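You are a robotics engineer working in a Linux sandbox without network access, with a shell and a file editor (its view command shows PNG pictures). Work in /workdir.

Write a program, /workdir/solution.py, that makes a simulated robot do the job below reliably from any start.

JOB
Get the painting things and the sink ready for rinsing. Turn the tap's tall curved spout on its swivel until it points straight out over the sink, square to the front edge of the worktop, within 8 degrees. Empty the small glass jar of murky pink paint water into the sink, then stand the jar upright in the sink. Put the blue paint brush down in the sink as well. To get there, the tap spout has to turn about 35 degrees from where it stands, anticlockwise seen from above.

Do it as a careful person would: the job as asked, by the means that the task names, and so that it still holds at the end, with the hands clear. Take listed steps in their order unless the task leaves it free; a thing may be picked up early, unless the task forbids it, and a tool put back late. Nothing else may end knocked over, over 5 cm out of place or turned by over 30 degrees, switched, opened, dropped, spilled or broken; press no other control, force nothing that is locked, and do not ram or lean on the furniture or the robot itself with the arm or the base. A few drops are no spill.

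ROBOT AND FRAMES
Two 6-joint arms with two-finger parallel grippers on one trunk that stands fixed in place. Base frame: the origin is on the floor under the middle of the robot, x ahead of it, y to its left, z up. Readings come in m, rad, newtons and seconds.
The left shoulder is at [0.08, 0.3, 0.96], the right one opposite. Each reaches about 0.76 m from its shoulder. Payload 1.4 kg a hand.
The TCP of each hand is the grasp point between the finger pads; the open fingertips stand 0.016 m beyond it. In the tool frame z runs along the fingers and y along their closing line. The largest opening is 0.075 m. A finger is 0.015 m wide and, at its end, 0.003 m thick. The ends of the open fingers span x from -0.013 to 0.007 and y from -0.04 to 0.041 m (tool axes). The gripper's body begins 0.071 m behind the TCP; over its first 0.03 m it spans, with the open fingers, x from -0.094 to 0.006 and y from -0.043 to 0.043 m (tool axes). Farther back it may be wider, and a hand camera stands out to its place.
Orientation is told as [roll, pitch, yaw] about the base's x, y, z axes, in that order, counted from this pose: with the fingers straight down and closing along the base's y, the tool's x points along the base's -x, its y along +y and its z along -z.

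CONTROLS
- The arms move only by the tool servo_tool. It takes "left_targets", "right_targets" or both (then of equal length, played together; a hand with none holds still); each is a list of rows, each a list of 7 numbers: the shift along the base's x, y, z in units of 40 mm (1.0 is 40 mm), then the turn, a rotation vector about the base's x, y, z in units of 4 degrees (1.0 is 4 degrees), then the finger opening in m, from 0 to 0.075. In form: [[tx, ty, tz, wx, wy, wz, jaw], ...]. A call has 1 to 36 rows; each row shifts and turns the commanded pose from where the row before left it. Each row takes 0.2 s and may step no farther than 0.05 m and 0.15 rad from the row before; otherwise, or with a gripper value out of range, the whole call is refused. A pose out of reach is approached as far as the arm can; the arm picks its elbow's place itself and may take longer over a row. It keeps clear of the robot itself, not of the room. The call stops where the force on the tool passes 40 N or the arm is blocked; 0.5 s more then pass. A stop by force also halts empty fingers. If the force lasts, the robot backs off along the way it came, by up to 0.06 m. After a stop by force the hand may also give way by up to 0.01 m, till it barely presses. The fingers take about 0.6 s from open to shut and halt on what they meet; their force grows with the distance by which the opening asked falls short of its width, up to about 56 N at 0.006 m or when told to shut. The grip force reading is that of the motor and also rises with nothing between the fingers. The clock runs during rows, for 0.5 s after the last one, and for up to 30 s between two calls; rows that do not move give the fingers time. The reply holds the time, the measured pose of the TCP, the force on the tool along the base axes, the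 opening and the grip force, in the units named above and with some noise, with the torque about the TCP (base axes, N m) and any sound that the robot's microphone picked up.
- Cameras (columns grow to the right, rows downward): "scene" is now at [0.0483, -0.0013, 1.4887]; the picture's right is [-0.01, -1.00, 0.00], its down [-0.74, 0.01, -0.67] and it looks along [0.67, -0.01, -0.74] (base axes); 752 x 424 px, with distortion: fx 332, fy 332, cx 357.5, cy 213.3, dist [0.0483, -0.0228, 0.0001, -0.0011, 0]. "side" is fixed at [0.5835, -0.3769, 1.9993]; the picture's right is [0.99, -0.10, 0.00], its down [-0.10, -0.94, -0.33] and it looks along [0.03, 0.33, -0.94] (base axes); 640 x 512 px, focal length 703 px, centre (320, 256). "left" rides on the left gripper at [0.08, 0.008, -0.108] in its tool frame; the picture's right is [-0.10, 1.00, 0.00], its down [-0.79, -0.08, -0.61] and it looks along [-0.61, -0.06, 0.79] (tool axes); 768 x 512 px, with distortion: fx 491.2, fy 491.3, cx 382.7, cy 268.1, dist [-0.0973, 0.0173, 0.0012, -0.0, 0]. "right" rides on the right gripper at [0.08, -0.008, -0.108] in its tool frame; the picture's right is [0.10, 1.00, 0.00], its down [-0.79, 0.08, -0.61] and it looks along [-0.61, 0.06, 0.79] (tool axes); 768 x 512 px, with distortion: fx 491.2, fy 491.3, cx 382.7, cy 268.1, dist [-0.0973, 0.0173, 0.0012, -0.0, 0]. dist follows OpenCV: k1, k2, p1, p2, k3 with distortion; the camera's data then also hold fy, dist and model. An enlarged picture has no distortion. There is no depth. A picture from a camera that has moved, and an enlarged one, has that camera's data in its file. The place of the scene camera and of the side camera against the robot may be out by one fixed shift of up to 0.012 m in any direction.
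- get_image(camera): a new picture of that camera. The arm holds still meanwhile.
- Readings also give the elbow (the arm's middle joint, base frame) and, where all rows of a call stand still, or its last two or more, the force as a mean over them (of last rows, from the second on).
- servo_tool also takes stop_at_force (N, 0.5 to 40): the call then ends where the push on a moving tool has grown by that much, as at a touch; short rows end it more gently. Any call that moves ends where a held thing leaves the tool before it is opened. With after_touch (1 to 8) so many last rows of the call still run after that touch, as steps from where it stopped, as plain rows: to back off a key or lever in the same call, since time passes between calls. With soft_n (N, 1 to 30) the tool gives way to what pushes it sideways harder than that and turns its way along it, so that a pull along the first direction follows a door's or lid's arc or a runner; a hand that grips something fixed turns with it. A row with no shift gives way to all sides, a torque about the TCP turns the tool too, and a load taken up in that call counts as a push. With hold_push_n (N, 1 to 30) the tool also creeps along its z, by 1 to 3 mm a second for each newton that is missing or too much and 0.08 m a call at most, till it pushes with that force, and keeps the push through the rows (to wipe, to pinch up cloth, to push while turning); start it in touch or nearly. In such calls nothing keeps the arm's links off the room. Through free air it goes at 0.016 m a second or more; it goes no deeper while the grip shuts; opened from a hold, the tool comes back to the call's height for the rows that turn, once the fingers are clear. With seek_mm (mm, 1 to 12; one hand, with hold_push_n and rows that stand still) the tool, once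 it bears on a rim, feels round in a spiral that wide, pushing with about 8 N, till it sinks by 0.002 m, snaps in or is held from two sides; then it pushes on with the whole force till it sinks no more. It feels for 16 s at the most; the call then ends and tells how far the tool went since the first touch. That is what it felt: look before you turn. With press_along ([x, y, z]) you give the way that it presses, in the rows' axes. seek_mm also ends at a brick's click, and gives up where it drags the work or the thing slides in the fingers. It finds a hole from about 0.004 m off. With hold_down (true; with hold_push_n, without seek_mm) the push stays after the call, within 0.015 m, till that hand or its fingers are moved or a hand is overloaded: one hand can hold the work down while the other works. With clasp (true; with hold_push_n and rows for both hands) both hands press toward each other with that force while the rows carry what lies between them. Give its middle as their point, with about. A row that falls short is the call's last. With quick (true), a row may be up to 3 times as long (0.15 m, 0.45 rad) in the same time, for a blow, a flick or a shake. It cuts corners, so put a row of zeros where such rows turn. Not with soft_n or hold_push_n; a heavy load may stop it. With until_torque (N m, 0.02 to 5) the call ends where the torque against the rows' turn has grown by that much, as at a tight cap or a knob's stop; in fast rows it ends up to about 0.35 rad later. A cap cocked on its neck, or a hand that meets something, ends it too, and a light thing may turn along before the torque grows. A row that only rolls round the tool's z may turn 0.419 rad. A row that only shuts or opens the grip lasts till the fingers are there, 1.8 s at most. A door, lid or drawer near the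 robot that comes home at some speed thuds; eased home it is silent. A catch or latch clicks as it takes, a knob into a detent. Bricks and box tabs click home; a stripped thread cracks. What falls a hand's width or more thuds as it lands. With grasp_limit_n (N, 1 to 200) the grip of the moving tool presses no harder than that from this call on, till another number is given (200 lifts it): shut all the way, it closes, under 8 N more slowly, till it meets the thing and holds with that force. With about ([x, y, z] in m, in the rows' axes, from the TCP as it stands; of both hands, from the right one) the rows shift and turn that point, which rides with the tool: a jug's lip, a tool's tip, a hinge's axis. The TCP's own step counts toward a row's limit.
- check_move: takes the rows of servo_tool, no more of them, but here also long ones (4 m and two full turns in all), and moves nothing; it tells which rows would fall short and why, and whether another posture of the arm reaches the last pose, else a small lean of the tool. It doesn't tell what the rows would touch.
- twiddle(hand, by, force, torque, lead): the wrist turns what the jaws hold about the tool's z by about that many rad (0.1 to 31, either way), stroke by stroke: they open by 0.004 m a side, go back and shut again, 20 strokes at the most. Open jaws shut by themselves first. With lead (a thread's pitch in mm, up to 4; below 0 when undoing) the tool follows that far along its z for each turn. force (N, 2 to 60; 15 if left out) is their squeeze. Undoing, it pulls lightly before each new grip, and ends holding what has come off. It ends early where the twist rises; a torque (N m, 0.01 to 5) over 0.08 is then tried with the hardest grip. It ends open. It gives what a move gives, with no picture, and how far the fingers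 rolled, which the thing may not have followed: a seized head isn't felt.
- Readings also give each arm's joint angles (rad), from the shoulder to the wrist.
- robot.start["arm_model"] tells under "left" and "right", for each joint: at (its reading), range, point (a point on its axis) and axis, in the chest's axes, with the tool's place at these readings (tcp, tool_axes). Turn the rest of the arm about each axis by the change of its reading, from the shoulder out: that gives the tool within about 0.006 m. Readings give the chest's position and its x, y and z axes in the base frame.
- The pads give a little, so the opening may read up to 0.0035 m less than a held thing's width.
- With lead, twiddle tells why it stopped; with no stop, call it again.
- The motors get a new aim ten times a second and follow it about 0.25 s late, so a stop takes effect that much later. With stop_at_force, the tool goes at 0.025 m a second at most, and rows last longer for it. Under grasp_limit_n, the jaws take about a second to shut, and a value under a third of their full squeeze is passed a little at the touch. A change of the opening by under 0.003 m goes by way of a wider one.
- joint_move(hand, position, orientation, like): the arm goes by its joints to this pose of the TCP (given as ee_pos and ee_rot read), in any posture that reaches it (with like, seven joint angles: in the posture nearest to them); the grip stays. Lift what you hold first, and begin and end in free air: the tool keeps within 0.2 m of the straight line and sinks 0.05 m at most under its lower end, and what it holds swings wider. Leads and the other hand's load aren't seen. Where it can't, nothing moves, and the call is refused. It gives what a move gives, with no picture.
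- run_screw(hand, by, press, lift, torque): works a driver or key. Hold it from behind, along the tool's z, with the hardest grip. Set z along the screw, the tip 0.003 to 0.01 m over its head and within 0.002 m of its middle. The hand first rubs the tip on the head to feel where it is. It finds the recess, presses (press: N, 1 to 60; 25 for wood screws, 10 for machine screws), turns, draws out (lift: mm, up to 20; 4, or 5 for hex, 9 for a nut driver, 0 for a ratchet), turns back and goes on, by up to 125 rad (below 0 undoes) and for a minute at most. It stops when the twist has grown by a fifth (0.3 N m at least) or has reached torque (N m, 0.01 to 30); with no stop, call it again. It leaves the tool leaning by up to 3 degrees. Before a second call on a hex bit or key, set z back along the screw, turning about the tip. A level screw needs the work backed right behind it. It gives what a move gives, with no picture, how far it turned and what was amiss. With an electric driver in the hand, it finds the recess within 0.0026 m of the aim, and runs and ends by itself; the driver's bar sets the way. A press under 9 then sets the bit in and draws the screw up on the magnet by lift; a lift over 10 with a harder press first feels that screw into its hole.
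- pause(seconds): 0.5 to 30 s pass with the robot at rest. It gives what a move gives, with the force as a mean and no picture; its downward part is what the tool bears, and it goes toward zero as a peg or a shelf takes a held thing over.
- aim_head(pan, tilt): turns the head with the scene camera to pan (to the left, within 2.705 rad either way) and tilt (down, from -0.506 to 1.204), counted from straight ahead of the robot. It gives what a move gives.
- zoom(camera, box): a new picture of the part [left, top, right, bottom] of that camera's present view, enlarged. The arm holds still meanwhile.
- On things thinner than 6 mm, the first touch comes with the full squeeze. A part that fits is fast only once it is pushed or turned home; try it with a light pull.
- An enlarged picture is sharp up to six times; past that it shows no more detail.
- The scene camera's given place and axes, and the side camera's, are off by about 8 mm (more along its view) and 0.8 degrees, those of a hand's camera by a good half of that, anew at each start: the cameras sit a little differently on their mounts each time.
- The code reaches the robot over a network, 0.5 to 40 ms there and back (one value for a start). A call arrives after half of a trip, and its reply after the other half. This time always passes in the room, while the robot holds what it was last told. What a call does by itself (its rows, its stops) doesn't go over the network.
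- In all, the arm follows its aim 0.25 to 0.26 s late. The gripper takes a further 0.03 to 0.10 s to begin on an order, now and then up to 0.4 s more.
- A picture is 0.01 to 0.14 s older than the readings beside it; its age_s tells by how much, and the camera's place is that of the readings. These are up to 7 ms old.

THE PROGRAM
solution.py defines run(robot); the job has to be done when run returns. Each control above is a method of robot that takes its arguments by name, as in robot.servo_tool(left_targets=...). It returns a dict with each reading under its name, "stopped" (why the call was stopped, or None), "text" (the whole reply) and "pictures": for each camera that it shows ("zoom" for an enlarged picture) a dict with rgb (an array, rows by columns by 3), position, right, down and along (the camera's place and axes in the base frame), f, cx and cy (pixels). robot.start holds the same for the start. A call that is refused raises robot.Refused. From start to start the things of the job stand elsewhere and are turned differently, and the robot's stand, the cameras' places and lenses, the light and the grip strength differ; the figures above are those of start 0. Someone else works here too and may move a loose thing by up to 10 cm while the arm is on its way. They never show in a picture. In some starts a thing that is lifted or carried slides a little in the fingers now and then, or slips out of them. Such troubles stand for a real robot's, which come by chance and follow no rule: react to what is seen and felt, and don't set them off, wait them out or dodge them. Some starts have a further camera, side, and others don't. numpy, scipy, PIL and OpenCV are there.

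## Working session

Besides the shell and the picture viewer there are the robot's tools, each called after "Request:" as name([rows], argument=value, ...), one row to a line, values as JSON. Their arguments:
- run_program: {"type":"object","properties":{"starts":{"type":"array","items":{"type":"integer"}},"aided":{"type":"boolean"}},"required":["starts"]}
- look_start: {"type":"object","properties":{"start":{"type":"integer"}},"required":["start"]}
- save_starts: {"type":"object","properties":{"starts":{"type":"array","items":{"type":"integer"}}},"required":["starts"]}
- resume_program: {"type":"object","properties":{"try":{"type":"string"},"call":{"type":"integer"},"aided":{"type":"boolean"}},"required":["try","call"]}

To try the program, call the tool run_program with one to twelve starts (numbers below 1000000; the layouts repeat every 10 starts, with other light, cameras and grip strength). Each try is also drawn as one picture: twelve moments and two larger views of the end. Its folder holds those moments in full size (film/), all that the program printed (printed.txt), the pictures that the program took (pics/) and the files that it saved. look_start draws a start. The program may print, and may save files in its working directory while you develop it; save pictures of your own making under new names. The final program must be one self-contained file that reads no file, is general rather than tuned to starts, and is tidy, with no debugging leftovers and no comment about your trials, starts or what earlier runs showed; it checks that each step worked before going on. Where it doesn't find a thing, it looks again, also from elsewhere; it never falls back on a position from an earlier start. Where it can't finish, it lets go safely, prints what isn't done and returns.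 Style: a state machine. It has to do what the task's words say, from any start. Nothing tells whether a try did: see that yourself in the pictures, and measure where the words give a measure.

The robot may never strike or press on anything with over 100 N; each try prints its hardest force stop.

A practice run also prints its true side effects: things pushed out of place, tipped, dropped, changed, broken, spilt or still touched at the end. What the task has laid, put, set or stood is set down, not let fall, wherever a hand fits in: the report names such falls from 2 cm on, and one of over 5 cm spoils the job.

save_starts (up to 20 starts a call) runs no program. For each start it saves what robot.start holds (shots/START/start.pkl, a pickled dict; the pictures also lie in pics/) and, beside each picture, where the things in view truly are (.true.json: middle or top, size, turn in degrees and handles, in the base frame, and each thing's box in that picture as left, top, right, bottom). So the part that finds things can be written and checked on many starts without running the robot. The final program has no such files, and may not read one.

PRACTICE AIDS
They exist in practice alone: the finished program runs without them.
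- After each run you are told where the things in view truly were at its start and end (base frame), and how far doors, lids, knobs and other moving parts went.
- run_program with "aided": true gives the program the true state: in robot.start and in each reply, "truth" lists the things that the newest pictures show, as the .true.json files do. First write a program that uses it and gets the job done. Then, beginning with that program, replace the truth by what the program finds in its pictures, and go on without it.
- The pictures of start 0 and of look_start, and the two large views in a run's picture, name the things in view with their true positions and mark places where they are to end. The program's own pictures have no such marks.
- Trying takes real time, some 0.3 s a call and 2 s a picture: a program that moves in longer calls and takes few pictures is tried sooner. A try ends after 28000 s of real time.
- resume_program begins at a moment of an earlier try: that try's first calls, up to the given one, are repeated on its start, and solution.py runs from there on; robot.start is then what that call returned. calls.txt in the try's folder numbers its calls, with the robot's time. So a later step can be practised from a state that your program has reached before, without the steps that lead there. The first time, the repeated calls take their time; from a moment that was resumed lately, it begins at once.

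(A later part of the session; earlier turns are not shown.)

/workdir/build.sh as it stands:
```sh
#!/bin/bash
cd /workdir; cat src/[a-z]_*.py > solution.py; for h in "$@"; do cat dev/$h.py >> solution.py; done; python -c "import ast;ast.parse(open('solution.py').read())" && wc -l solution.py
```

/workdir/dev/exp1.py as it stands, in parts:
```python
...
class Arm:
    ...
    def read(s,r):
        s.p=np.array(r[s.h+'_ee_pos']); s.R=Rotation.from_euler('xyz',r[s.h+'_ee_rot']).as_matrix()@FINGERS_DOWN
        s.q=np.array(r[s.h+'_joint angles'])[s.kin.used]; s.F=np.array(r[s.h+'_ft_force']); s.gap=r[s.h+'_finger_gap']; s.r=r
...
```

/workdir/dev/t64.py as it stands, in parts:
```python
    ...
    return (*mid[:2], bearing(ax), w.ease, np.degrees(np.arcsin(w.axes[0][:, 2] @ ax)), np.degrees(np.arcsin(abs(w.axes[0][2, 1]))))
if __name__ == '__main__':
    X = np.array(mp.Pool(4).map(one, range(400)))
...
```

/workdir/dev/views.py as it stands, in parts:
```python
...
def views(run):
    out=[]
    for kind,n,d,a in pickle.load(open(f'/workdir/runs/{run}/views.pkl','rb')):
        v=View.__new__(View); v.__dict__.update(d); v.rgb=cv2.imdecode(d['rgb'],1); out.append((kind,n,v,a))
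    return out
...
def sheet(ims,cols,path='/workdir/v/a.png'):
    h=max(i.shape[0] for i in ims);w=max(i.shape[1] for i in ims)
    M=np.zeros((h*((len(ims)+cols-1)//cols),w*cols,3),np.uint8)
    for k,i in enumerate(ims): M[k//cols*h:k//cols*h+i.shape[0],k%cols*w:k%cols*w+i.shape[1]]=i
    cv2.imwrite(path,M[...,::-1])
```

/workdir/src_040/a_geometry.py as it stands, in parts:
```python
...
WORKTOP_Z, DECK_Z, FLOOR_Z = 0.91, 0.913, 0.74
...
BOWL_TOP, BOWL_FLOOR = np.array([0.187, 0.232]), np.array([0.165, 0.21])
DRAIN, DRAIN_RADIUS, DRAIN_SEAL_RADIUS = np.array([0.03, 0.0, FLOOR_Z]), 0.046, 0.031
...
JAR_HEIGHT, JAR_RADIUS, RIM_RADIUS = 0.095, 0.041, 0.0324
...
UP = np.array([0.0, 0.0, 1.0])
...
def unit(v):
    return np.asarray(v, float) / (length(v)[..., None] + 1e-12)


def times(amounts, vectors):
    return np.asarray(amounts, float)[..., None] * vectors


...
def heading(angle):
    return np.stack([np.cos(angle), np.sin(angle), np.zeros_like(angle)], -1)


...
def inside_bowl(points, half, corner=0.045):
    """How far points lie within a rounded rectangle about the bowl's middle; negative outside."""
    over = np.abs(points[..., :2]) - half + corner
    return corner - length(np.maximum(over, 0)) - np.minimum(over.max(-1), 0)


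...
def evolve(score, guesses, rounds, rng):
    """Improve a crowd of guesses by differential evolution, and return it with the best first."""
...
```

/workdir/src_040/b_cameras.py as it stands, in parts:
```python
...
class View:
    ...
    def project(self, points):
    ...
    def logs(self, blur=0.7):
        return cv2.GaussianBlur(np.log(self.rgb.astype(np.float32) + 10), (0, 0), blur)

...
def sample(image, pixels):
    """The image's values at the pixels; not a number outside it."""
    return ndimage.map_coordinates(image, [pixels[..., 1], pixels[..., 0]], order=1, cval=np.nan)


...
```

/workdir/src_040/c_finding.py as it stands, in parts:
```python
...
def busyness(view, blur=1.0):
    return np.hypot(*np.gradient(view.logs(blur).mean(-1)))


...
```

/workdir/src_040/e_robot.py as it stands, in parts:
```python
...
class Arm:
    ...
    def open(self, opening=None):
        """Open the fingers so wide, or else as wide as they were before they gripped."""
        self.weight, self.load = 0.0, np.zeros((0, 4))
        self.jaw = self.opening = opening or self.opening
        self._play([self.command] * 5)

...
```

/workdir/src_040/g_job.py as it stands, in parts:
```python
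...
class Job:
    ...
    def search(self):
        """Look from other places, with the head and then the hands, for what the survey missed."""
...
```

Request:
run_program(starts=[0,1,2,3,4,5,6,7,9], aided=true)

```text
start 0: the program ran to its end; ended at 412 s after 156 calls; force stops 0; side effects: none; picture: runs/041_start0/film.png
truly, at the start (base frame, m): tap spout middle [0.848, -0.155, 1.182], turned to -35.0 degrees (shut 0.0, open 60.0); rinse jar middle [0.409, -0.11, 0.958], turned 170.0 degrees; sink bowl middle [0.679, -0.2, 0.752], turned -90.0 degrees; sink bowl inside top [0.677, -0.2, 0.74], turned -90.0 degrees; blue wash brush middle [0.404, 0.121, 0.914], turned -69.0 degrees; mug middle [0.6, 0.391, 0.957], turned -60.0 degrees; cupboard door middle [0.411, 0.528, 0.515], turned to 0.0 degrees (shut 0.0, open 94.0)
truly, at the end (base frame, m): tap spout middle [0.834, -0.203, 1.182], turned to 2.1 degrees (shut 0.0, open 60.0); rinse jar middle [0.592, -0.349, 0.788], turned 108.0 degrees; sink bowl middle [0.679, -0.2, 0.752], turned -90.0 degrees; sink bowl inside top [0.677, -0.2, 0.74], turned -90.0 degrees; blue wash brush middle [0.694, -0.121, 0.744], turned -120.0 degrees
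truly, parts that move: tap spout turns from 0 (shut) to 60 (open) degrees: -35 at the start, -35 to 5.9 on the way, 2.1 at the end; cupboard door turns from 0 (shut) to 94 (open) degrees: 0 at the start, 0 to 0 on the way, 0 at the end; tap lever turns from 0 (shut) to 40 (open) degrees: 0 at the start, 0 to 0 on the way, 0 at the end; right sink cupboard door turns from 0 (shut) to 94 (open) degrees: 0 at the start, 0 to 0 on the way, 0 at the end; left sink cupboard door turns from 0 (shut) to 94 (open) degrees: 0 at the start, 0 to 0 on the way, 0 at the end

start 1: the program ran to its end; ended at 298 s after 117 calls; force stops 0; side effects: rinse jar tipped; rinse jar was dropped, not set down; picture: runs/041_start1/film.png
truly, at the start (base frame, m): tap spout middle [0.798, -0.255, 1.182], turned to -35.0 degrees (shut 0.0, open 60.0); rinse jar middle [0.352, -0.273, 0.958], turned -169.0 degrees; sink bowl middle [0.629, -0.3, 0.752], turned -90.0 degrees; sink bowl inside top [0.627, -0.3, 0.74], turned -90.0 degrees; blue wash brush middle [0.451, -0.015, 0.914], turned -3.0 degrees; mug middle [0.55, 0.288, 0.957], turned -60.0 degrees; tap lever middle [0.862, -0.36, 0.982], turned to 0.0 degrees (shut 0.0, open 40.0); plug middle [0.856, -0.11, 0.926], turned -90.0 degrees; water jug middle [0.65, 0.438, 1.015], turned -90.0 degrees
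truly, at the end (base frame, m): tap spout middle [0.784, -0.3, 1.182], turned to -0.2 degrees (shut 0.0, open 60.0); rinse jar middle [0.727, -0.21, 0.781], turned -163.0 degrees; sink bowl middle [0.629, -0.3, 0.752], turned -90.0 degrees; sink bowl inside top [0.627, -0.3, 0.74], turned -90.0 degrees; blue wash brush middle [0.451, -0.015, 0.914], turned -3.0 degrees; mug middle [0.55, 0.288, 0.957], turned -60.0 degrees
truly, parts that move: tap spout turns from 0 (shut) to 60 (open) degrees: -35 at the start, -35 to -0.2 on the way, -0.2 at the end; tap lever turns from 0 (shut) to 40 (open) degrees: 0 at the start, 0 to 0 on the way, 0 at the end

start 2: the program ran to its end; ended at 312 s after 123 calls; force stops 0; side effects: rinse jar tipped; rinse jar was dropped, not set down; picture: runs/041_start2/film.png
truly, at the start (base frame, m): tap spout middle [0.848, -0.055, 1.182], turned to -35.0 degrees (shut 0.0, open 60.0); rinse jar middle [0.41, -0.279, 0.958], turned -82.0 degrees; sink bowl middle [0.679, -0.1, 0.752], turned -90.0 degrees; sink bowl inside top [0.677, -0.1, 0.74], turned -90.0 degrees; blue wash brush middle [0.413, -0.124, 0.914], turned -79.0 degrees; mug middle [0.6, 0.261, 0.957], turned -60.0 degrees; water jug middle [0.7, 0.411, 1.015], turned -90.0 degrees
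truly, at the end (base frame, m): tap spout middle [0.834, -0.094, 1.182], turned to -4.2 degrees (shut 0.0, open 60.0); rinse jar middle [0.655, -0.028, 0.781], turned 39.0 degrees; sink bowl middle [0.679, -0.1, 0.752], turned -90.0 degrees; sink bowl inside top [0.677, -0.1, 0.74], turned -90.0 degrees; blue wash brush middle [0.413, -0.124, 0.914], turned -79.0 degrees
truly, parts that move: tap spout turns from 0 (shut) to 60 (open) degrees: -35 at the start, -35 to -4.2 on the way, -4.2 at the end; tap lever turns from 0 (shut) to 40 (open) degrees: 0 at the start, 0 to 0 on the way, 0 at the end

start 3: the program ran to its end; ended at 300 s after 116 calls; force stops 0; side effects: rinse jar tipped; spilled 11 ml or g; rinse jar was dropped, not set down; something was spilt; picture: runs/041_start3/film.png
truly, at the start (base frame, m): tap spout middle [0.848, -0.255, 1.182], turned to -35.0 degrees (shut 0.0, open 60.0); rinse jar middle [0.41, -0.103, 0.958], turned 41.0 degrees; sink bowl middle [0.679, -0.3, 0.752], turned -90.0 degrees; sink bowl inside top [0.677, -0.3, 0.74], turned -90.0 degrees; blue wash brush middle [0.551, 0.075, 0.914], turned 57.0 degrees; mug middle [0.6, 0.404, 0.957], turned -60.0 degrees; cupboard door middle [0.411, 0.428, 0.515], turned to 0.0 degrees (shut 0.0, open 94.0)
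truly, at the end (base frame, m): tap spout middle [0.834, -0.299, 1.182], turned to -1.1 degrees (shut 0.0, open 60.0); rinse jar middle [0.728, -0.181, 0.781], turned 104.0 degrees; sink bowl middle [0.679, -0.3, 0.752], turned -90.0 degrees; sink bowl inside top [0.677, -0.3, 0.74], turned -90.0 degrees; blue wash brush middle [0.551, 0.075, 0.914], turned 57.0 degrees
truly, parts that move: tap spout turns from 0 (shut) to 60 (open) degrees: -35 at the start, -35 to -1.1 on the way, -1.1 at the end; cupboard door turns from 0 (shut) to 94 (open) degrees: 0 at the start, 0 to 0 on the way, 0 at the end; tap lever turns from 0 (shut) to 40 (open) degrees: 0 at the start, 0 to 0 on the way, 0 at the end

start 4: the program ran to its end; ended at 332 s after 119 calls; force stops 0; side effects: rinse jar tipped; rinse jar was dropped, not set down; picture: runs/041_start4/film.png
truly, at the start (base frame, m): tap spout middle [0.848, 0.045, 1.182], turned to -35.0 degrees (shut 0.0, open 60.0); rinse jar middle [0.401, 0.133, 0.958], turned 176.0 degrees; sink bowl middle [0.679, 0.0, 0.752], turned -90.0 degrees; sink bowl inside top [0.677, 0.0, 0.74], turned -90.0 degrees; blue wash brush middle [0.526, 0.372, 0.914], turned 18.0 degrees
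truly, at the end (base frame, m): tap spout middle [0.834, 0.003, 1.182], turned to -2.2 degrees (shut 0.0, open 60.0); rinse jar middle [0.547, 0.136, 0.78], turned -5.0 degrees; sink bowl middle [0.679, 0.0, 0.752], turned -90.0 degrees; sink bowl inside top [0.677, 0.0, 0.74], turned -90.0 degrees; blue wash brush middle [0.526, 0.372, 0.914], turned 18.0 degrees
truly, parts that move: tap spout turns from 0 (shut) to 60 (open) degrees: -35 at the start, -35 to -2.2 on the way, -2.2 at the end; tap lever turns from 0 (shut) to 40 (open) degrees: 0 at the start, 0 to 0 on the way, 0 at the end

start 5: the program ran to its end; ended at 348 s after 132 calls; force stops 0; side effects: rinse jar broken; rinse jar was dropped, not set down; picture: runs/041_start5/film.png
truly, at the start (base frame, m): tap spout middle [0.848, -0.055, 1.182], turned to -35.0 degrees (shut 0.0, open 60.0); rinse jar middle [0.406, -0.089, 0.958], turned 104.0 degrees; sink bowl middle [0.679, -0.1, 0.752], turned -90.0 degrees; sink bowl inside top [0.677, -0.1, 0.74], turned -90.0 degrees; blue wash brush middle [0.436, 0.225, 0.914], turned 179.0 degrees; mug middle [0.6, 0.519, 0.957], turned -60.0 degrees
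truly, at the end (base frame, m): tap spout middle [0.834, -0.098, 1.182], turned to -1.6 degrees (shut 0.0, open 60.0); rinse jar middle [5.394, -1.422, -59.958], turned 98.0 degrees; sink bowl middle [0.679, -0.1, 0.752], turned -90.0 degrees; sink bowl inside top [0.677, -0.1, 0.74], turned -90.0 degrees; blue wash brush middle [0.436, 0.225, 0.914], turned 179.0 degrees; mug middle [0.6, 0.519, 0.957], turned -60.0 degrees
truly, parts that move: tap spout turns from 0 (shut) to 60 (open) degrees: -35 at the start, -35 to -1.6 on the way, -1.6 at the end; tap lever turns from 0 (shut) to 40 (open) degrees: 0 at the start, 0 to 0 on the way, 0 at the end

start 6: the program ran to its end; ended at 296 s after 115 calls; force stops 0; side effects: rinse jar tipped; spilled 3 ml or g; rinse jar was dropped, not set down; something was spilt; picture: runs/041_start6/film.png
truly, at the start (base frame, m): tap spout middle [0.798, -0.205, 1.182], turned to -35.0 degrees (shut 0.0, open 60.0); rinse jar middle [0.35, -0.218, 0.958], turned 95.0 degrees; sink bowl middle [0.629, -0.25, 0.752], turned -90.0 degrees; sink bowl inside top [0.627, -0.25, 0.74], turned -90.0 degrees; blue wash brush middle [0.371, 0.052, 0.914], turned 108.0 degrees; mug middle [0.55, 0.369, 0.957], turned -60.0 degrees; tap lever middle [0.862, -0.31, 0.982], turned to 0.0 degrees (shut 0.0, open 40.0); water jug middle [0.65, 0.519, 1.015], turned -90.0 degrees; plug middle [0.856, -0.06, 0.926], turned -90.0 degrees
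truly, at the end (base frame, m): tap spout middle [0.784, -0.251, 1.182], turned to 0.8 degrees (shut 0.0, open 60.0); rinse jar middle [0.589, -0.148, 0.781], turned 127.0 degrees; sink bowl middle [0.629, -0.25, 0.752], turned -90.0 degrees; sink bowl inside top [0.627, -0.25, 0.74], turned -90.0 degrees; blue wash brush middle [0.371, 0.052, 0.914], turned 108.0 degrees; mug middle [0.55, 0.369, 0.957], turned -60.0 degrees
truly, parts that move: tap spout turns from 0 (shut) to 60 (open) degrees: -35 at the start, -35 to 0.8 on the way, 0.8 at the end; tap lever turns from 0 (shut) to 40 (open) degrees: 0 at the start, 0 to 0 on the way, 0 at the end

start 7: the program ran to its end; ended at 302 s after 118 calls; force stops 0; side effects: rinse jar tipped; rinse jar was dropped, not set down; picture: runs/041_start7/film.png
truly, at the start (base frame, m): tap spout middle [0.848, 0.045, 1.182], turned to -35.0 degrees (shut 0.0, open 60.0); rinse jar middle [0.404, -0.12, 0.958], turned 33.0 degrees; sink bowl middle [0.679, 0.0, 0.752], turned -90.0 degrees; sink bowl inside top [0.677, 0.0, 0.74], turned -90.0 degrees; blue wash brush middle [0.401, 0.04, 0.914], turned -74.0 degrees; mug middle [0.6, 0.41, 0.957], turned -60.0 degrees
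truly, at the end (base frame, m): tap spout middle [0.834, 0.002, 1.182], turned to -1.6 degrees (shut 0.0, open 60.0); rinse jar middle [0.609, -0.055, 0.781], turned 97.0 degrees; sink bowl middle [0.679, 0.0, 0.752], turned -90.0 degrees; sink bowl inside top [0.677, 0.0, 0.74], turned -90.0 degrees; blue wash brush middle [0.401, 0.04, 0.914], turned -74.0 degrees; mug middle [0.6, 0.41, 0.957], turned -60.0 degrees
truly, parts that move: tap spout turns from 0 (shut) to 60 (open) degrees: -35 at the start, -35 to -1.6 on the way, -1.6 at the end; tap lever turns from 0 (shut) to 40 (open) degrees: 0 at the start, 0 to 0 on the way, 0 at the end

start 9: the program ran to its end; ended at 376 s after 137 calls; force stops 0; side effects: none; picture: runs/041_start9/film.png
truly, at the start (base frame, m): tap spout middle [0.798, -0.205, 1.182], turned to -35.0 degrees (shut 0.0, open 60.0); rinse jar middle [0.355, -0.263, 0.958], turned -91.0 degrees; sink bowl middle [0.629, -0.25, 0.752], turned -90.0 degrees; sink bowl inside top [0.627, -0.25, 0.74], turned -90.0 degrees; blue wash brush middle [0.38, -0.117, 0.914], turned -90.0 degrees; mug middle [0.55, 0.262, 0.957], turned -60.0 degrees; tap lever middle [0.862, -0.31, 0.982], turned to 0.0 degrees (shut 0.0, open 40.0); water jug middle [0.65, 0.413, 1.015], turned -90.0 degrees; plug middle [0.856, -0.06, 0.926], turned -90.0 degrees
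truly, at the end (base frame, m): tap spout middle [0.784, -0.25, 1.182], turned to 0.1 degrees (shut 0.0, open 60.0); rinse jar middle [0.681, -0.385, 0.788], turned 176.0 degrees; sink bowl middle [0.629, -0.25, 0.752], turned -90.0 degrees; sink bowl inside top [0.627, -0.25, 0.74], turned -90.0 degrees; blue wash brush middle [0.615, -0.194, 0.744], turned -105.0 degrees; mug middle [0.55, 0.262, 0.957], turned -60.0 degrees
truly, parts that move: tap spout turns from 0 (shut) to 60 (open) degrees: -35 at the start, -35 to 0.1 on the way, 0.1 at the end; tap lever turns from 0 (shut) to 40 (open) degrees: 0 at the start, 0 to 0 on the way, 0 at the end; left sink cupboard door turns from 0 (shut) to 94 (open) degrees: 0 at the start, 0 to 0 on the way, 0 at the end
```

```bash
cd /workdir/dev && grep -n "def sample" -A10 ../src/b_cameras.py; grep -n "def logs" -A4 ../src/b_cameras.py;  grep -n "def shows" -A5 ../src/b_cameras.py; cat > t65.py <<'EOF'
from views import *
import multiprocessing as mp, time, re
RUNS = ['040_start918258', '023_start71'] + [f'041_start{k}' for k in (1, 2, 3, 4, 6, 7, 5)]
def search_views(r):
    txt = open(f'/workdir/runs/{r}/printed.txt').read()
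    first = int(re.search(r'#(\d+)', txt[txt.rindex('== SURVEY'):])[1])
    V = {n: v for k, n, v, a in views(r) if n >= first and k == 'fit_rim' and a[1][0] == 0.17}
    return list(V.values())
A = np.linspace(0, 2 * np.pi, 40, endpoint=False)
def ring(g, radius=RIM_RADIUS, back=0.0):
    rim = np.column_stack([g[:, :2], 0 * g[:, 0] + FLOOR_Z + JAR_RADIUS]) - back * heading(g[:, 2])
    return rim[:, None] + radius * (times(np.cos(A), heading(g[:, 2:] + np.pi / 2)) + times(np.sin(A), UP))
def scorer(view, blur):
    scale = view.scale(DRAIN)
    image, width = view.logs(max(blur * scale, 0.6))[..., 0], max((0.0015 + 2 * blur) * scale, 2)
    def score(rings):
        pixels = view.project(rings)
        across = width * unit(np.roll(pixels, 1, 1) - np.roll(pixels, -1, 1))[..., ::-1] * [1, -1]
        dip = np.minimum(sample(image, pixels + across), sample(image, pixels - across)) - sample(image, pixels)
        return np.tanh(np.maximum(np.nan_to_num(dip), -0.02) / 0.15).mean(1)
    return score
def one(r):
    V = search_views(r); t = time.process_time(); rng = np.random.default_rng(0)
    g = rng.uniform(-1, 1, (20000, 3)) * [*BOWL_FLOOR, np.pi / 2]
    for blur, rounds, keep in ((0.0015, 0, 300), (0.001, 15, 100), (0.0005, 25, 1)):
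        S_ = [scorer(v, blur) for v in V]
        g = evolve(lambda g: np.mean([s(ring(g)) for s in S_], 0), g, rounds, rng)[:keep]
    sc = np.array([s(ring(g))[0] for s in S_])
    body = []
    for flip in (0, np.pi):
        gg = g + [0, 0, flip]
        P = np.vstack([ring(gg, 0.038, b)[0] for b in (0.03, 0.05, 0.07, 0.09)])
        body.append(np.nanmean([np.tanh(sample(busyness(v), v.project(P)) / 0.03) for v in V]))
    g[0, 2] += np.pi * np.argmax(body)
    print(r, len(V), g[0, :2] * 1e3, round(np.degrees(g[0, 2])), (sc * 100).astype(int), round(sc.mean(), 2), np.round(body, 2).tolist(), round(time.process_time() - t))
    ims = []
    for v in (V[0], V[1 + sc[1:].argmax()]):
        p = ring(g, 0, 0.04)[0, 0]; c = v.project(p); s = int(v.scale(p) * 0.1); k = 200 / (2 * s)
        im = cv2.resize(cv2.getRectSubPix(v.rgb, (2 * s, 2 * s), tuple(map(float, c))), (200, 200), interpolation=cv2.INTER_CUBIC)
        for P, col in ((ring(g)[0, ::5], (255, 0, 0)), (ring(g, 0.041, 0.095)[0, ::5], (0, 255, 0))):
            for q in (v.project(P) - c) * k + 99.5: cv2.circle(im, tuple(int(round(x)) for x in q), 1, col, -1)
        ims.append(im)
    return np.hstack(ims)
if __name__ == '__main__': sheet(mp.Pool(4).map(one, RUNS), 3)
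EOF
python t65.py
```

```text
66:def sample(image, pixels):
67-    """The image's values at the pixels; not a number outside it."""
68-    return ndimage.map_coordinates(image, [pixels[..., 1], pixels[..., 0]], order=1, cval=np.nan)
69-
70-
71-class Outline:
72-    """Straight edges of a known thing, each running so that its brighter side is on the left."""
73-
74-    def __init__(self, edges):
75-        self.points = np.vstack([np.linspace(a, b, n + 2)[1:-1] for a, b, n in edges])
76-        self.along = np.vstack([np.tile(unit(np.subtract(b, a)), (n, 1)) for a, b, n in edges])
59:    def logs(self, blur=0.7):
60-        return cv2.GaussianBlur(np.log(self.rgb.astype(np.float32) + 10), (0, 0), blur)
61-
62-    def whiteness(self, blur=0.7):
63-        return self.logs(blur) @ np.float32([0.15, 0.25, 0.6])
46:    def shows(self, points, margin=10):
47-        pixels = self.project(points)
48-        ahead = (points - self.position) @ self.axes[:, 2] > 0.02
49-        return ahead & ((pixels > margin) & (pixels < np.array(self.rgb.shape[1::-1]) - margin)).all(-1)
50-
51-    def covered(self, balls):
023_start71 9 [-31.1 -86.8] 113 [89 94 78  0  2  7  0  0  5] 0.31 [0.46000000834465027, 0.6700000166893005] 4
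041_start7 6 [-108.   -67.3] 180 [15  1 19  3 18 22] 0.13 [0.49000000953674316, 0.5299999713897705] 3
040_start918258 7 [ -5.9 -93.4] 212 [54 48 51  7  4 20 70] 0.37 [0.27000001072883606, 0.6399999856948853] 3
041_start3 8 [  8.7 120.1] 206 [26 27 26  0 -7 -7 -9 -2] 0.07 [0.33000001311302185, 0.4699999988079071] 3
041_start1 9 [ 80.3 129. ] 104 [35 36 31  0 18 -8 -1 33 28] 0.19 [0.3499999940395355, 0.6100000143051147] 4
041_start6 8 [-68.7  71.2] 215 [27 32 26 -5  0 -5 -2  0] 0.09 [0.3499999940395355, 0.47999998927116394] 3
041_start2 7 [-49.4 108.3] 126 [ 5  4  0 78 12 -5  0] 0.14 [0.38999998569488525, 0.699999988079071] 3
041_start4 8 [-133.8   85.2] 263 [-4 -4 -5  0 -1 12  0 35] 0.04 [0.36000001430511475, 0.49000000953674316] 3
041_start5 8 [-10.8 -28.2] 231 [ 8  4 11 -5 -1 -4 -2  2] 0.01 [0.23999999463558197, 0.49000000953674316] 3
```

View /workdir/v/a.png

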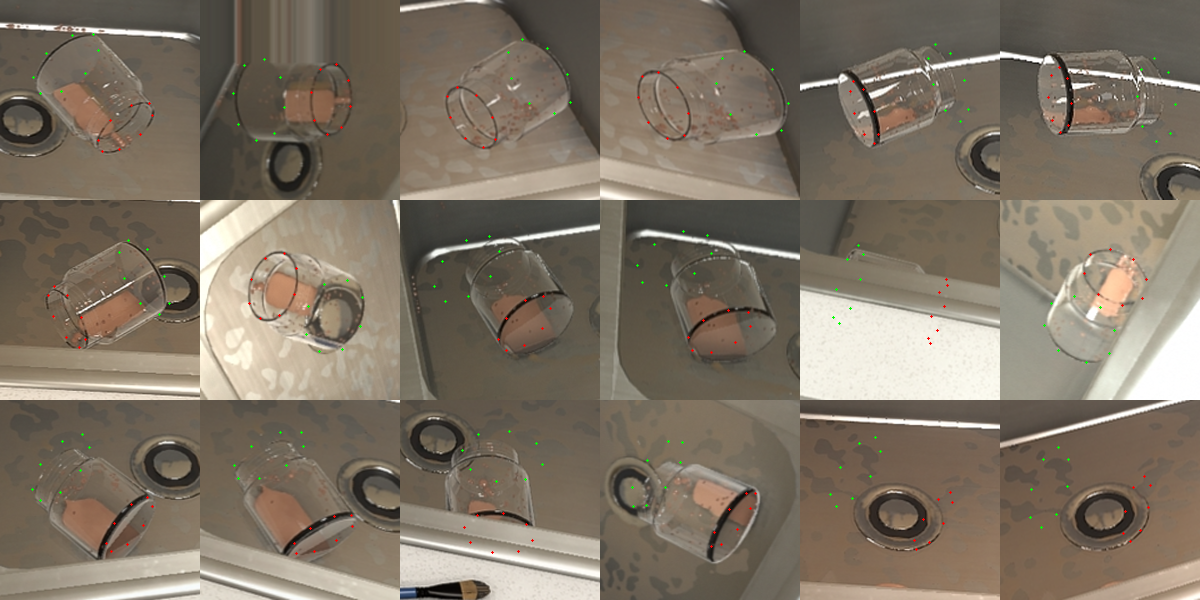

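```bash
cd /workdir/dev && python - <<'EOF'
s = open('t65.py').read()
a, b = s.index('def one(r):'), s.index('    ims = []\n    for v in (V[0]')
s = s[:a] + '''def one(r):
    V = search_views(r); t = time.process_time(); rng = np.random.default_rng(0)
    g = rng.uniform(-1, 1, (40000, 3)) * [*BOWL_FLOOR, np.pi]
    g = g[(inside_bowl(ring(g, 0.03, 0.09), BOWL_FLOOR).min(1) > -0.01) & (inside_bowl(ring(g), BOWL_FLOOR).min(1) > -0.01)]
    for blur, rounds, keep in ((0.0015, 0, 300), (0.001, 15, 100), (0.0007, 25, 1)):
        S_ = [scorer(v, blur) for v in V]
        def both(g):
            r1, r2 = ring(g), ring(g, 0.040, 0.091)
            return np.array([[s(r1), s(r2)] for s in S_])
        g = evolve(lambda g: np.maximum(both(g), 0).mean((0, 1)), g, rounds, rng)[:keep]
    sc2 = both(g)[..., 0]; sc = sc2.sum(1)
    print(r, len(V), (g[0, :2] - 0.0475 * heading(g[0, 2])[:2]) * 1e3, round(np.degrees(g[0, 2])), (sc2[:, 0] * 100).astype(int), (sc2[:, 1] * 100).astype(int), '%.2f' % np.maximum(sc2, 0).sum(), round(time.process_time() - t))
''' + s[b:]
open('t66.py', 'w').write(s)
EOF
python t66.py | sort; echo "true: 918258 (33,-68) 1 (98,90) 2 (-24,72) 3 (49,119) 4 (-132,136) 6 (-40,102) 7 (-70,-55)"
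```

```text
023_start71 9 [ -13.5 -130.9] 112 [90 93 80  0  0  7  0  0  4] [ 0  2 -7 -6  0 -4  0 -4  0] 2.81 7
040_start918258 7 [ 37.  -65.5] 47 [19 31 29  0  6  8  8] [-1  1 -3 -5 -3  4  2] 1.13 5
041_start1 9 [99.  85.6] 108 [31 29 27  0 10 -5 -4 91 28] [ 1 -2 -2  0 -7 -1 -2 -5 -7] 2.21 7
041_start2 7 [-25.8  70.4] 127 [25 15 15  2  1 -5  0] [18 10 24 -6 -7 -6 -8] 1.14 6
041_start3 8 [-33.9  98.1] 25 [ 27  30  21   0  -9  -7 -10  -1] [-3 -4 -5 -4 -5 -4 -5 -4] 0.79 6
041_start4 8 [-60.6   0. ] -180 [-7 -9 -8 -9  0 -6 -1 -5] [22 10 25 -2 -1 -1  0  3] 0.62 6
041_start5 8 [-28.5 -67.9] -129 [-3 -5 -3 -7  0 -9 -5 -4] [13  6 17 -6 -3 -4 -8 -1] 0.38 6
041_start6 8 [-35.3  90.8] 30 [-4 -3 -5 12 -6 -2 -4  0] [21 23 31 -6  3 -5 -3 -2] 0.92 6
041_start7 6 [-69.  -51.4] 8 [ 3 -1  0 -3  5 -4] [11  4 13 22 -7  5] 0.66 5
true: 918258 (33,-68) 1 (98,90) 2 (-24,72) 3 (49,119) 4 (-132,136) 6 (-40,102) 7 (-70,-55)
```

```bash
cd /workdir && cat dev/hooks_hold.py; cat dev/exp_lift.py | head -30; grep -l "HOLD\|hold " runs/*/printed.txt | cut -d/ -f2 | tr '\n' ' '
```

```text
def _held(r, a, *x, **k):
    j = _JOB[0]; j.pinched = j.side and pinched_jar(j.side)
    if len(a.load) == 2 or (a.jaw in (PINCH_GAP, 0) and getattr(j, 'pinched', None) and not j.jar is None and not j.jar.in_sink and a.pose[0][2] < 1.0):
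        rep = a.robot.get_image(camera=a.side); p, R = a.pose
        v = a.view_at(View(rep['pictures'][a.side]), a.joints, a.error)
        _keep('held')(v, p, R, j.pinched.rim, j.pinched.axis, a.gap)
        for t in rep.get('truth', []):
            if 'jar' in t['name']:
                U = tool_axes(0.0, PINCH_LEAN, np.sign(j.pinched.axis[1]) * PINCH_BANK)
                c = np.array(t['centre']) - _SINK[0]
                print('      TRUE', c * 1e3, 'rel', U @ ((c - p) @ R - j.pinched.rim + JAR_HEIGHT / 2 * j.pinched.axis) * 1e3, 'tilt', t.get('tilt'), round(np.degrees(np.arccos((R @ j.pinched.axis)[2]))), 'yaw', t['yaw'], f'gap {a.gap*1e3:.1f}')
    elif len(a.load) > 2:
        p, R = a.pose
        for t in a.robot.get_image(camera=a.side).get('truth', []):
            if 'brush' in t['name']:
                c = np.array(t['centre']) - _SINK[0]; print('      TRUB', c * 1e3, 'rel', (c - p) @ R * 1e3, t.get('tilt'), t.get('foot_top_z'), f'gap {a.gap*1e3:.1f}')
_JOB = []; _SINK = []
def _begin(j):
    _JOB.append(j)
    _SINK.extend(np.array([*t['top'][:2], 0]) for t in j.robot.start.get('truth', []) if t['name'] == 'sink bowl inside')
_wrap(Job, 'run', before=_begin)
_wrap(Arm, 'move', _held)
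_wrap(Arm, 'grip', _held); _wrap(Arm, 'open', _held)
import numpy as np
np.set_printoptions(precision=1, suppress=True)
def run(robot):
    def say(tag, r):
        t=[t for t in robot.get_image(camera='right').get('truth', []) if 'jar' in str(t)]
        p=np.array(r['right_ee_pos'])*1e3
        print(tag, r['t'], p, np.degrees(r['right_ee_rot']), 'gap', r['right_finger_gap'], r['right_gripper_force'], t and (np.array(t[0]['centre'])*1e3, np.array(t[0]['centre'])*1e3-p, t[0].get('tilt'), t[0]['yaw']))
    def go(d, jaw, n=5, **k):
        return robot.servo_tool(right_targets=[[*(np.array(d)/40/max(n-2,1)),0,0,0,jaw]]*(n-2)+[[0]*6+[jaw]]*2, **k)
    say('start', robot.start)
    say('close', go([0,0,0], 0.0, grasp_limit_n=200))
    for k in range(5): say('lift', go([0,0,12], 0.0, 4))
    for k in range(4): say('wait', go([0,0,0], 0.0, 20))
    print(' '*2500)
```

```bash
cd /workdir && bash build.sh hooks hooks_hold
```

```text
1570 solution.py
```

Request:
run_program(starts=[64,71,82,103,48,918258,278906,463703], aided=true)

```text
start 64: the program ran to its end; ended at 356 s after 147 calls; force stops 0; side effects: none; picture: runs/042_start64/film.png
truly, at the start (base frame, m): tap spout middle [0.848, 0.045, 1.182], turned to -35.0 degrees (shut 0.0, open 60.0); rinse jar middle [0.401, 0.133, 0.958], turned 176.0 degrees; sink bowl middle [0.679, 0.0, 0.752], turned -90.0 degrees; sink bowl inside top [0.677, 0.0, 0.74], turned -90.0 degrees; blue wash brush middle [0.526, 0.372, 0.914], turned 18.0 degrees
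truly, at the end (base frame, m): tap spout middle [0.834, 0.002, 1.182], turned to -1.7 degrees (shut 0.0, open 60.0); rinse jar middle [0.589, 0.024, 0.788], turned 138.0 degrees; sink bowl middle [0.679, 0.0, 0.752], turned -90.0 degrees; sink bowl inside top [0.677, 0.0, 0.74], turned -90.0 degrees; blue wash brush middle [0.707, 0.08, 0.744], turned -30.0 degrees
truly, parts that move: tap spout turns from 0 (shut) to 60 (open) degrees: -35 at the start, -35 to -1.6 on the way, -1.7 at the end; tap lever turns from 0 (shut) to 40 (open) degrees: 0 at the start, 0 to 0 on the way, 0 at the end; left sink cupboard door turns from 0 (shut) to 94 (open) degrees: 0 at the start, 0 to 0 on the way, 0 at the end

start 71: the program ran to its end; ended at 357 s after 157 calls; force stops 0; side effects: spilled 9 ml or g; something was spilt; picture: runs/042_start71/film.png
truly, at the start (base frame, m): tap spout middle [0.798, -0.255, 1.182], turned to -35.0 degrees (shut 0.0, open 60.0); rinse jar middle [0.352, -0.273, 0.958], turned -169.0 degrees; sink bowl middle [0.629, -0.3, 0.752], turned -90.0 degrees; sink bowl inside top [0.627, -0.3, 0.74], turned -90.0 degrees; blue wash brush middle [0.451, -0.015, 0.914], turned -3.0 degrees; mug middle [0.55, 0.288, 0.957], turned -60.0 degrees; tap lever middle [0.862, -0.36, 0.982], turned to 0.0 degrees (shut 0.0, open 40.0); plug middle [0.856, -0.11, 0.926], turned -90.0 degrees; water jug middle [0.65, 0.438, 1.015], turned -90.0 degrees
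truly, at the end (base frame, m): tap spout middle [0.784, -0.299, 1.182], turned to -0.9 degrees (shut 0.0, open 60.0); rinse jar middle [0.652, -0.415, 0.788], turned 128.0 degrees; sink bowl middle [0.629, -0.3, 0.752], turned -90.0 degrees; sink bowl inside top [0.627, -0.3, 0.74], turned -90.0 degrees; blue wash brush middle [0.614, -0.221, 0.744], turned 74.0 degrees; mug middle [0.55, 0.288, 0.957], turned -60.0 degrees
truly, parts that move: tap spout turns from 0 (shut) to 60 (open) degrees: -35 at the start, -35 to -0.9 on the way, -0.9 at the end; tap lever turns from 0 (shut) to 40 (open) degrees: 0 at the start, 0 to 0 on the way, 0 at the end; left sink cupboard door turns from 0 (shut) to 94 (open) degrees: 0 at the start, 0 to 0 on the way, 0 at the end

start 82: the program ran to its end; ended at 316 s after 133 calls; force stops 0; side effects: none; picture: runs/042_start82/film.png
truly, at the start (base frame, m): tap spout middle [0.848, -0.055, 1.182], turned to -35.0 degrees (shut 0.0, open 60.0); rinse jar middle [0.41, -0.279, 0.958], turned -82.0 degrees; sink bowl middle [0.679, -0.1, 0.752], turned -90.0 degrees; sink bowl inside top [0.677, -0.1, 0.74], turned -90.0 degrees; blue wash brush middle [0.413, -0.124, 0.914], turned -79.0 degrees; mug middle [0.6, 0.261, 0.957], turned -60.0 degrees; water jug middle [0.7, 0.411, 1.015], turned -90.0 degrees
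truly, at the end (base frame, m): tap spout middle [0.834, -0.095, 1.182], turned to -3.8 degrees (shut 0.0, open 60.0); rinse jar middle [0.61, -0.239, 0.788], turned -133.0 degrees; sink bowl middle [0.679, -0.1, 0.752], turned -90.0 degrees; sink bowl inside top [0.677, -0.1, 0.74], turned -90.0 degrees; blue wash brush middle [0.641, -0.041, 0.744], turned -90.0 degrees
truly, parts that move: tap spout turns from 0 (shut) to 60 (open) degrees: -35 at the start, -35 to -3.7 on the way, -3.8 at the end; tap lever turns from 0 (shut) to 40 (open) degrees: 0 at the start, 0 to 0 on the way, 0 at the end; right sink cupboard door turns from 0 (shut) to 94 (open) degrees: 0 at the start, 0 to 0 on the way, 0 at the end; left sink cupboard door turns from 0 (shut) to 94 (open) degrees: 0 at the start, 0 to 0 on the way, 0 at the end

start 103: the program ran to its end; ended at 317 s after 132 calls; force stops 0; side effects: none; picture: runs/042_start103/film.png
truly, at the start (base frame, m): tap spout middle [0.848, -0.255, 1.182], turned to -35.0 degrees (shut 0.0, open 60.0); rinse jar middle [0.41, -0.103, 0.958], turned 41.0 degrees; sink bowl middle [0.679, -0.3, 0.752], turned -90.0 degrees; sink bowl inside top [0.677, -0.3, 0.74], turned -90.0 degrees; blue wash brush middle [0.551, 0.075, 0.914], turned 57.0 degrees; mug middle [0.6, 0.404, 0.957], turned -60.0 degrees; cupboard door middle [0.411, 0.428, 0.515], turned to 0.0 degrees (shut 0.0, open 94.0)
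truly, at the end (base frame, m): tap spout middle [0.834, -0.298, 1.182], turned to -1.2 degrees (shut 0.0, open 60.0); rinse jar middle [0.59, -0.438, 0.788], turned -22.0 degrees; sink bowl middle [0.679, -0.3, 0.752], turned -90.0 degrees; sink bowl inside top [0.677, -0.3, 0.74], turned -90.0 degrees; blue wash brush middle [0.721, -0.185, 0.744], turned 30.0 degrees
truly, parts that move: tap spout turns from 0 (shut) to 60 (open) degrees: -35 at the start, -35 to -1.2 on the way, -1.2 at the end; cupboard door turns from 0 (shut) to 94 (open) degrees: 0 at the start, 0 to 0 on the way, 0 at the end; tap lever turns from 0 (shut) to 40 (open) degrees: 0 at the start, 0 to 0 on the way, 0 at the end; right sink cupboard door turns from 0 (shut) to 94 (open) degrees: 0 at the start, 0 to 0 on the way, 0 at the end; left sink cupboard door turns from 0 (shut) to 94 (open) degrees: 0 at the start, 0 to 0 on the way, 0 at the end

start 48: the program ran to its end; ended at 364 s after 149 calls; force stops 0; side effects: none; picture: runs/042_start48/film.png
truly, at the start (base frame, m): tap spout middle [0.848, -0.055, 1.182], turned to -35.0 degrees (shut 0.0, open 60.0); rinse jar middle [0.409, -0.195, 0.958], turned 16.0 degrees; sink bowl middle [0.679, -0.1, 0.752], turned -90.0 degrees; sink bowl inside top [0.677, -0.1, 0.74], turned -90.0 degrees; blue wash brush middle [0.43, 0.015, 0.914], turned -90.0 degrees; mug middle [0.6, 0.395, 0.957], turned -60.0 degrees
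truly, at the end (base frame, m): tap spout middle [0.834, -0.098, 1.182], turned to -1.3 degrees (shut 0.0, open 60.0); rinse jar middle [0.59, -0.123, 0.788], turned 60.0 degrees; sink bowl middle [0.679, -0.1, 0.752], turned -90.0 degrees; sink bowl inside top [0.677, -0.1, 0.74], turned -90.0 degrees; blue wash brush middle [0.745, -0.213, 0.744], turned -150.0 degrees; mug middle [0.6, 0.395, 0.957], turned -60.0 degrees
truly, parts that move: tap spout turns from 0 (shut) to 60 (open) degrees: -35 at the start, -35 to -1.3 on the way, -1.3 at the end; tap lever turns from 0 (shut) to 40 (open) degrees: 0 at the start, 0 to 0 on the way, 0 at the end; right sink cupboard door turns from 0 (shut) to 94 (open) degrees: 0 at the start, 0 to 0 on the way, 0 at the end

start 918258: the program ran to its end; ended at 369 s after 153 calls; force stops 0; side effects: none; picture: runs/042_start918258/film.png
truly, at the start (base frame, m): tap spout middle [0.848, -0.055, 1.182], turned to -35.0 degrees (shut 0.0, open 60.0); rinse jar middle [0.409, -0.195, 0.958], turned 16.0 degrees; sink bowl middle [0.679, -0.1, 0.752], turned -90.0 degrees; sink bowl inside top [0.677, -0.1, 0.74], turned -90.0 degrees; blue wash brush middle [0.43, 0.015, 0.914], turned -90.0 degrees; mug middle [0.6, 0.395, 0.957], turned -60.0 degrees
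truly, at the end (base frame, m): tap spout middle [0.834, -0.099, 1.182], turned to -0.5 degrees (shut 0.0, open 60.0); rinse jar middle [0.603, -0.14, 0.788], turned 47.0 degrees; sink bowl middle [0.679, -0.1, 0.752], turned -90.0 degrees; sink bowl inside top [0.677, -0.1, 0.74], turned -90.0 degrees; blue wash brush middle [0.69, -0.241, 0.744], turned 165.0 degrees; mug middle [0.6, 0.395, 0.957], turned -60.0 degrees
truly, parts that move: tap spout turns from 0 (shut) to 60 (open) degrees: -35 at the start, -35 to -0.5 on the way, -0.5 at the end; tap lever turns from 0 (shut) to 40 (open) degrees: 0 at the start, 0 to 0 on the way, 0 at the end; right sink cupboard door turns from 0 (shut) to 94 (open) degrees: 0 at the start, 0 to 0 on the way, 0 at the end

start 278906: the program ran to its end; ended at 314 s after 131 calls; force stops 0; side effects: none; picture: runs/042_start278906/film.png
truly, at the start (base frame, m): tap spout middle [0.798, -0.205, 1.182], turned to -35.0 degrees (shut 0.0, open 60.0); rinse jar middle [0.353, -0.218, 0.958], turned 97.0 degrees; sink bowl middle [0.629, -0.25, 0.752], turned -90.0 degrees; sink bowl inside top [0.627, -0.25, 0.74], turned -90.0 degrees; blue wash brush middle [0.371, 0.052, 0.914], turned 108.0 degrees; mug middle [0.55, 0.369, 0.957], turned -60.0 degrees; tap lever middle [0.862, -0.31, 0.982], turned to 0.0 degrees (shut 0.0, open 40.0); water jug middle [0.65, 0.519, 1.015], turned -90.0 degrees; plug middle [0.856, -0.06, 0.926], turned -90.0 degrees
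truly, at the end (base frame, m): tap spout middle [0.784, -0.25, 1.182], turned to 0.1 degrees (shut 0.0, open 60.0); rinse jar middle [0.66, -0.391, 0.788], turned 82.0 degrees; sink bowl middle [0.629, -0.25, 0.752], turned -90.0 degrees; sink bowl inside top [0.627, -0.25, 0.74], turned -90.0 degrees; blue wash brush middle [0.669, -0.162, 0.744], turned 30.0 degrees; mug middle [0.55, 0.369, 0.957], turned -60.0 degrees
truly, parts that move: tap spout turns from 0 (shut) to 60 (open) degrees: -35 at the start, -35 to 0.1 on the way, 0.1 at the end; tap lever turns from 0 (shut) to 40 (open) degrees: 0 at the start, 0 to 0 on the way, 0 at the end

start 463703: the program ran to its end; ended at 373 s after 162 calls; force stops 0; side effects: none; picture: runs/042_start463703/film.png
truly, at the start (base frame, m): tap spout middle [0.848, -0.255, 1.182], turned to -35.0 degrees (shut 0.0, open 60.0); rinse jar middle [0.41, -0.103, 0.958], turned 41.0 degrees; sink bowl middle [0.679, -0.3, 0.752], turned -90.0 degrees; sink bowl inside top [0.677, -0.3, 0.74], turned -90.0 degrees; blue wash brush middle [0.551, 0.075, 0.914], turned 57.0 degrees; mug middle [0.6, 0.404, 0.957], turned -60.0 degrees; cupboard door middle [0.411, 0.428, 0.515], turned to 0.0 degrees (shut 0.0, open 94.0)
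truly, at the end (base frame, m): tap spout middle [0.834, -0.298, 1.182], turned to -1.3 degrees (shut 0.0, open 60.0); rinse jar middle [0.599, -0.447, 0.788], turned -10.0 degrees; sink bowl middle [0.679, -0.3, 0.752], turned -90.0 degrees; sink bowl inside top [0.677, -0.3, 0.74], turned -90.0 degrees; blue wash brush middle [0.72, -0.383, 0.744], turned -30.0 degrees
truly, parts that move: tap spout turns from 0 (shut) to 60 (open) degrees: -35 at the start, -35 to -1.3 on the way, -1.3 at the end; cupboard door turns from 0 (shut) to 94 (open) degrees: 0 at the start, 0 to 0 on the way, 0 at the end; tap lever turns from 0 (shut) to 40 (open) degrees: 0 at the start, 0 to 0 on the way, 0 at the end; right sink cupboard door turns from 0 (shut) to 94 (open) degrees: 0 at the start, 0 to 0 on the way, 0 at the end
```

```bash
cd /workdir && for d in runs/042*; do echo "## $d"; grep -E "TRUE|^[A-Z_]*:|== (PICK_JAR|EMPTY|STAND|RECOVER)" $d/printed.txt | sed 's/  */ /g; s/\[ /[/g; s/ TRUE \[[^]]*\] rel//; s/ yaw [-0-9.]*//; s/ tilt / t/; s/ gap / g/; s/== \(.\).*/|\1/' | cut -c1-70 | tr '\n' ' '; echo; done
```

```text
## runs/042_start103
|P  [0.1 -2. -3.5] t0 0 g36.4  [1.3 -0.9 1.1] t1 0 g11.6  [0.4 -0.9 0.1] t1 1 g11.6  [-1.4 3.4 0.8] t0 1 g11.5 |E  [1.3 -2. -3.8] t51 52 g10.2  [5.3 -7.4 -0.2] t131 134 g9.9  [5.8 0.7 0.9] t5 0 g9.9 |S  [6.2 4.2 -0.3] t3 5 g8.8  [5.7 4.3 0. ] t3 5 g8.8  [6.4 4.4 0.4] t3 6 g8.8  [7.2 4.2 0.3] t3 6 g8.8  [3.8 3.8 -2.2] t0 6 g36.1  [8.1 19.8 -52.3] t0 6 g36.1 
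## runs/042_start278906
|P  [-3.8 -3.1 -2.5] t0 0 g36.0  [-1.2 -2. 1.3] t2 0 g11.8  [3.3 -3.9 -0.9] t6 1 g9.8  [3.4 -4.5 -1.3] t6 1 g9.8 |E  [4.3 -7.5 -0.9] t45 45 g9.8  [9.3 -3.8 6.4] t129 133 g9.6  [4.6 -2.1 -1.2] t6 0 g9.6 |S  [6.5 -0. -3.3] t5 6 g8.8  [7.3 -1. -1.9] t4 6 g8.6  [7.6 -1.2 -1.4] t4 7 g8.6  [7.6 -1.3 -1.8] t4 7 g8.6  [6.4 -2.3 -4.3] t0 7 g35.6  [13.4 13.2 -55.4] t0 7 g35.6 
## runs/042_start463703
|P  [0.7 -2.3 -4.1] t0 0 g35.9  [2.7 -0.8 3.3] t1 0 g11.9  [7.5 7.3 -34.3] t5 2 g2.6 PICK_JAR: the jar slides in the fingers |R  [3.9 2. -30.4] t4 7 g3.0  [4. 2.6 -29.6] t4 7 g3.0  [3.7 1.8 -30.7] t4 8 g3.0 |P  [7.5 -0.6 -8.5] t4 0 g35.8  [7.6 0.7 -3.5] t4 0 g9.2  [6.6 0.3 -4.6] t4 0 g9.2  [4.9 2.8 -3.4] t4 1 g9.2 |E  [8.6 -3.4 -6.1] t52 52 g8.6  [13. -3.9 -0.5] t130 134 g7.9  [10.2 4.1 -8. ] t9 1 g7.2 |S  [9.7 5.1 -9.4] t3 6 g7.2  [9.8 5.2 -8.2] t4 6 g7.2  [9.9 5.3 -7.6] t4 6 g7.4  [10.5 5. -8.3] t4 6 g7.4  [12.6 5.5 -10.1] t0 6 g36.4  [17.2 25.3 -51.4] t0 6 g36.4 
## runs/042_start48
|P  [-1.1 -0.7 -3.9] t0 1 g36.0  [1.8 0.6 -1.3] t0 0 g11.5  [1.5 -0.8 -2.1] t1 1 g11.5  [1.6 -2.3 -2.5] t0 1 g11.4 |E  [-1.2 2.7 -4.7] t50 51 g11.4  [1.8 4.8 3.8] t133 134 g11.2  [4.9 -2.6 -2.3] t3 1 g10.3 |S  [5.2 -3.1 -4.1] t3 4 g9.3  [5.4 -2.7 -4.5] t3 4 g9.3  [5.7 -2.7 -3.8] t3 4 g9.3  [5.4 -2.7 -4.2] t3 4 g9.2  [3.2 -0.3 -5.3] t0 4 g35.7  [8.2 -21. -46. ] t0 4 g35.7 
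## runs/042_start64
|P  [2.1 1.4 -3.7] t0 0 g35.7  [2.4 0.8 0. ] t1 0 g11.0  [0.8 0.8 -1.4] t1 1 g11.0  [2.5 -3.4 -0.2] t1 1 g11.0 |E  [4.9 -7.7 -2.4] t42 43 g11.0  [9.4 -3.3 3.7] t132 134 g10.7  [5.8 -1.4 -1.4] t3 1 g10.1 |S  [3.9 0.9 -1.8] t1 2 g10.1  [3.3 0.6 -2.1] t1 2 g10.0  [2.9 1.2 -1.7] t1 3 g10.0  [4.2 1.2 -1.9] t1 3 g10.0  [2.4 1.3 -3.3] t0 3 g36.0  [7.1 19.8 -48.5] t0 4 g36.0 PICK_BRUSH: the brush is not where it was |R 
## runs/042_start71
|P  [-4.9 -1.8 -1.1] t0 0 g35.7  [-0.7 -2. 0.6] t0 0 g11.3  [-1.4 -2. -1. ] t1 1 g11.3 PICK_JAR: stopped in row 11 (right hand): the held thing left the tool |R |P  [5.3 -0.7 -3.8] t4 0 g36.3  [4.4 0.1 -1.6] t5 0 g9.4  [3.3 -0.8 -2.7] t4 1 g9.3  [4.6 0. -3.9] t5 1 g9.3 |E  [1. 3.7 -4.9] t43 42 g9.3  [5.3 4.7 3.9] t130 133 g9.1  [5.4 -2.1 -3.6] t4 1 g9.1 |S  [4.7 -2.6 -5.9] t4 1 g9.1  [3.5 -2. -5.8] t4 1 g9.1  [3.5 -1.5 -5.3] t5 0 g9.1  [3.5 -2.7 -5.9] t5 0 g9.1  [-6.8 -1.8 -7.9] t0 0 g36.2  [-4. -16.6 -65.3] t0 1 g36.2 
## runs/042_start82
|P  [-0.1 -0.6 -0.5] t0 0 g36.1  [0.1 1.4 3.4] t1 0 g11.7  [0.2 1. 1.6] t1 0 g11.6  [-0.8 2.1 2.6] t0 1 g11.6 |E  [0.5 0.6 -1.7] t50 50 g10.6  [2.2 -4.2 0.1] t131 133 g10.1  [5.5 1.5 1.9] t6 0 g9.9 |S  [3.3 4.3 2.1] t0 6 g9.9  [3.9 4.2 1.9] t0 6 g9.9  [3.9 3.9 2.4] t2 6 g9.9  [4.5 3.6 2.7] t2 6 g9.9  [5. 3.5 1.8] t0 6 g36.0  [8.4 19. -49.3] t0 6 g36.0 
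## runs/042_start918258
|P  [1.9 0.5 -5.4] t0 1 g35.9  [3.1 -1.1 -3.3] t0 0 g10.5  [4.2 0.4 -4.8] t0 1 g9.8  [4.7 0.6 -4.6] t1 1 g9.7 |E  [5.7 3.8 -8.9] t47 45 g8.7  [11.2 5.5 1.1] t130 134 g8.2  [13.4 -2.7 -10.3] t8 1 g7.5 |S  [11.3 -6.5 -13.8] t4 9 g6.4  [11.4 -5.7 -13.3] t4 8 g6.2  [11.7 -5.8 -13.1] t5 8 g6.2  [12.5 -4.3 -13.5] t4 8 g6.2  [12.8 -6.7 -15.2] t0 8 g36.3  [26.5 -31.6 -46.5] t0 10 g36.3 
```

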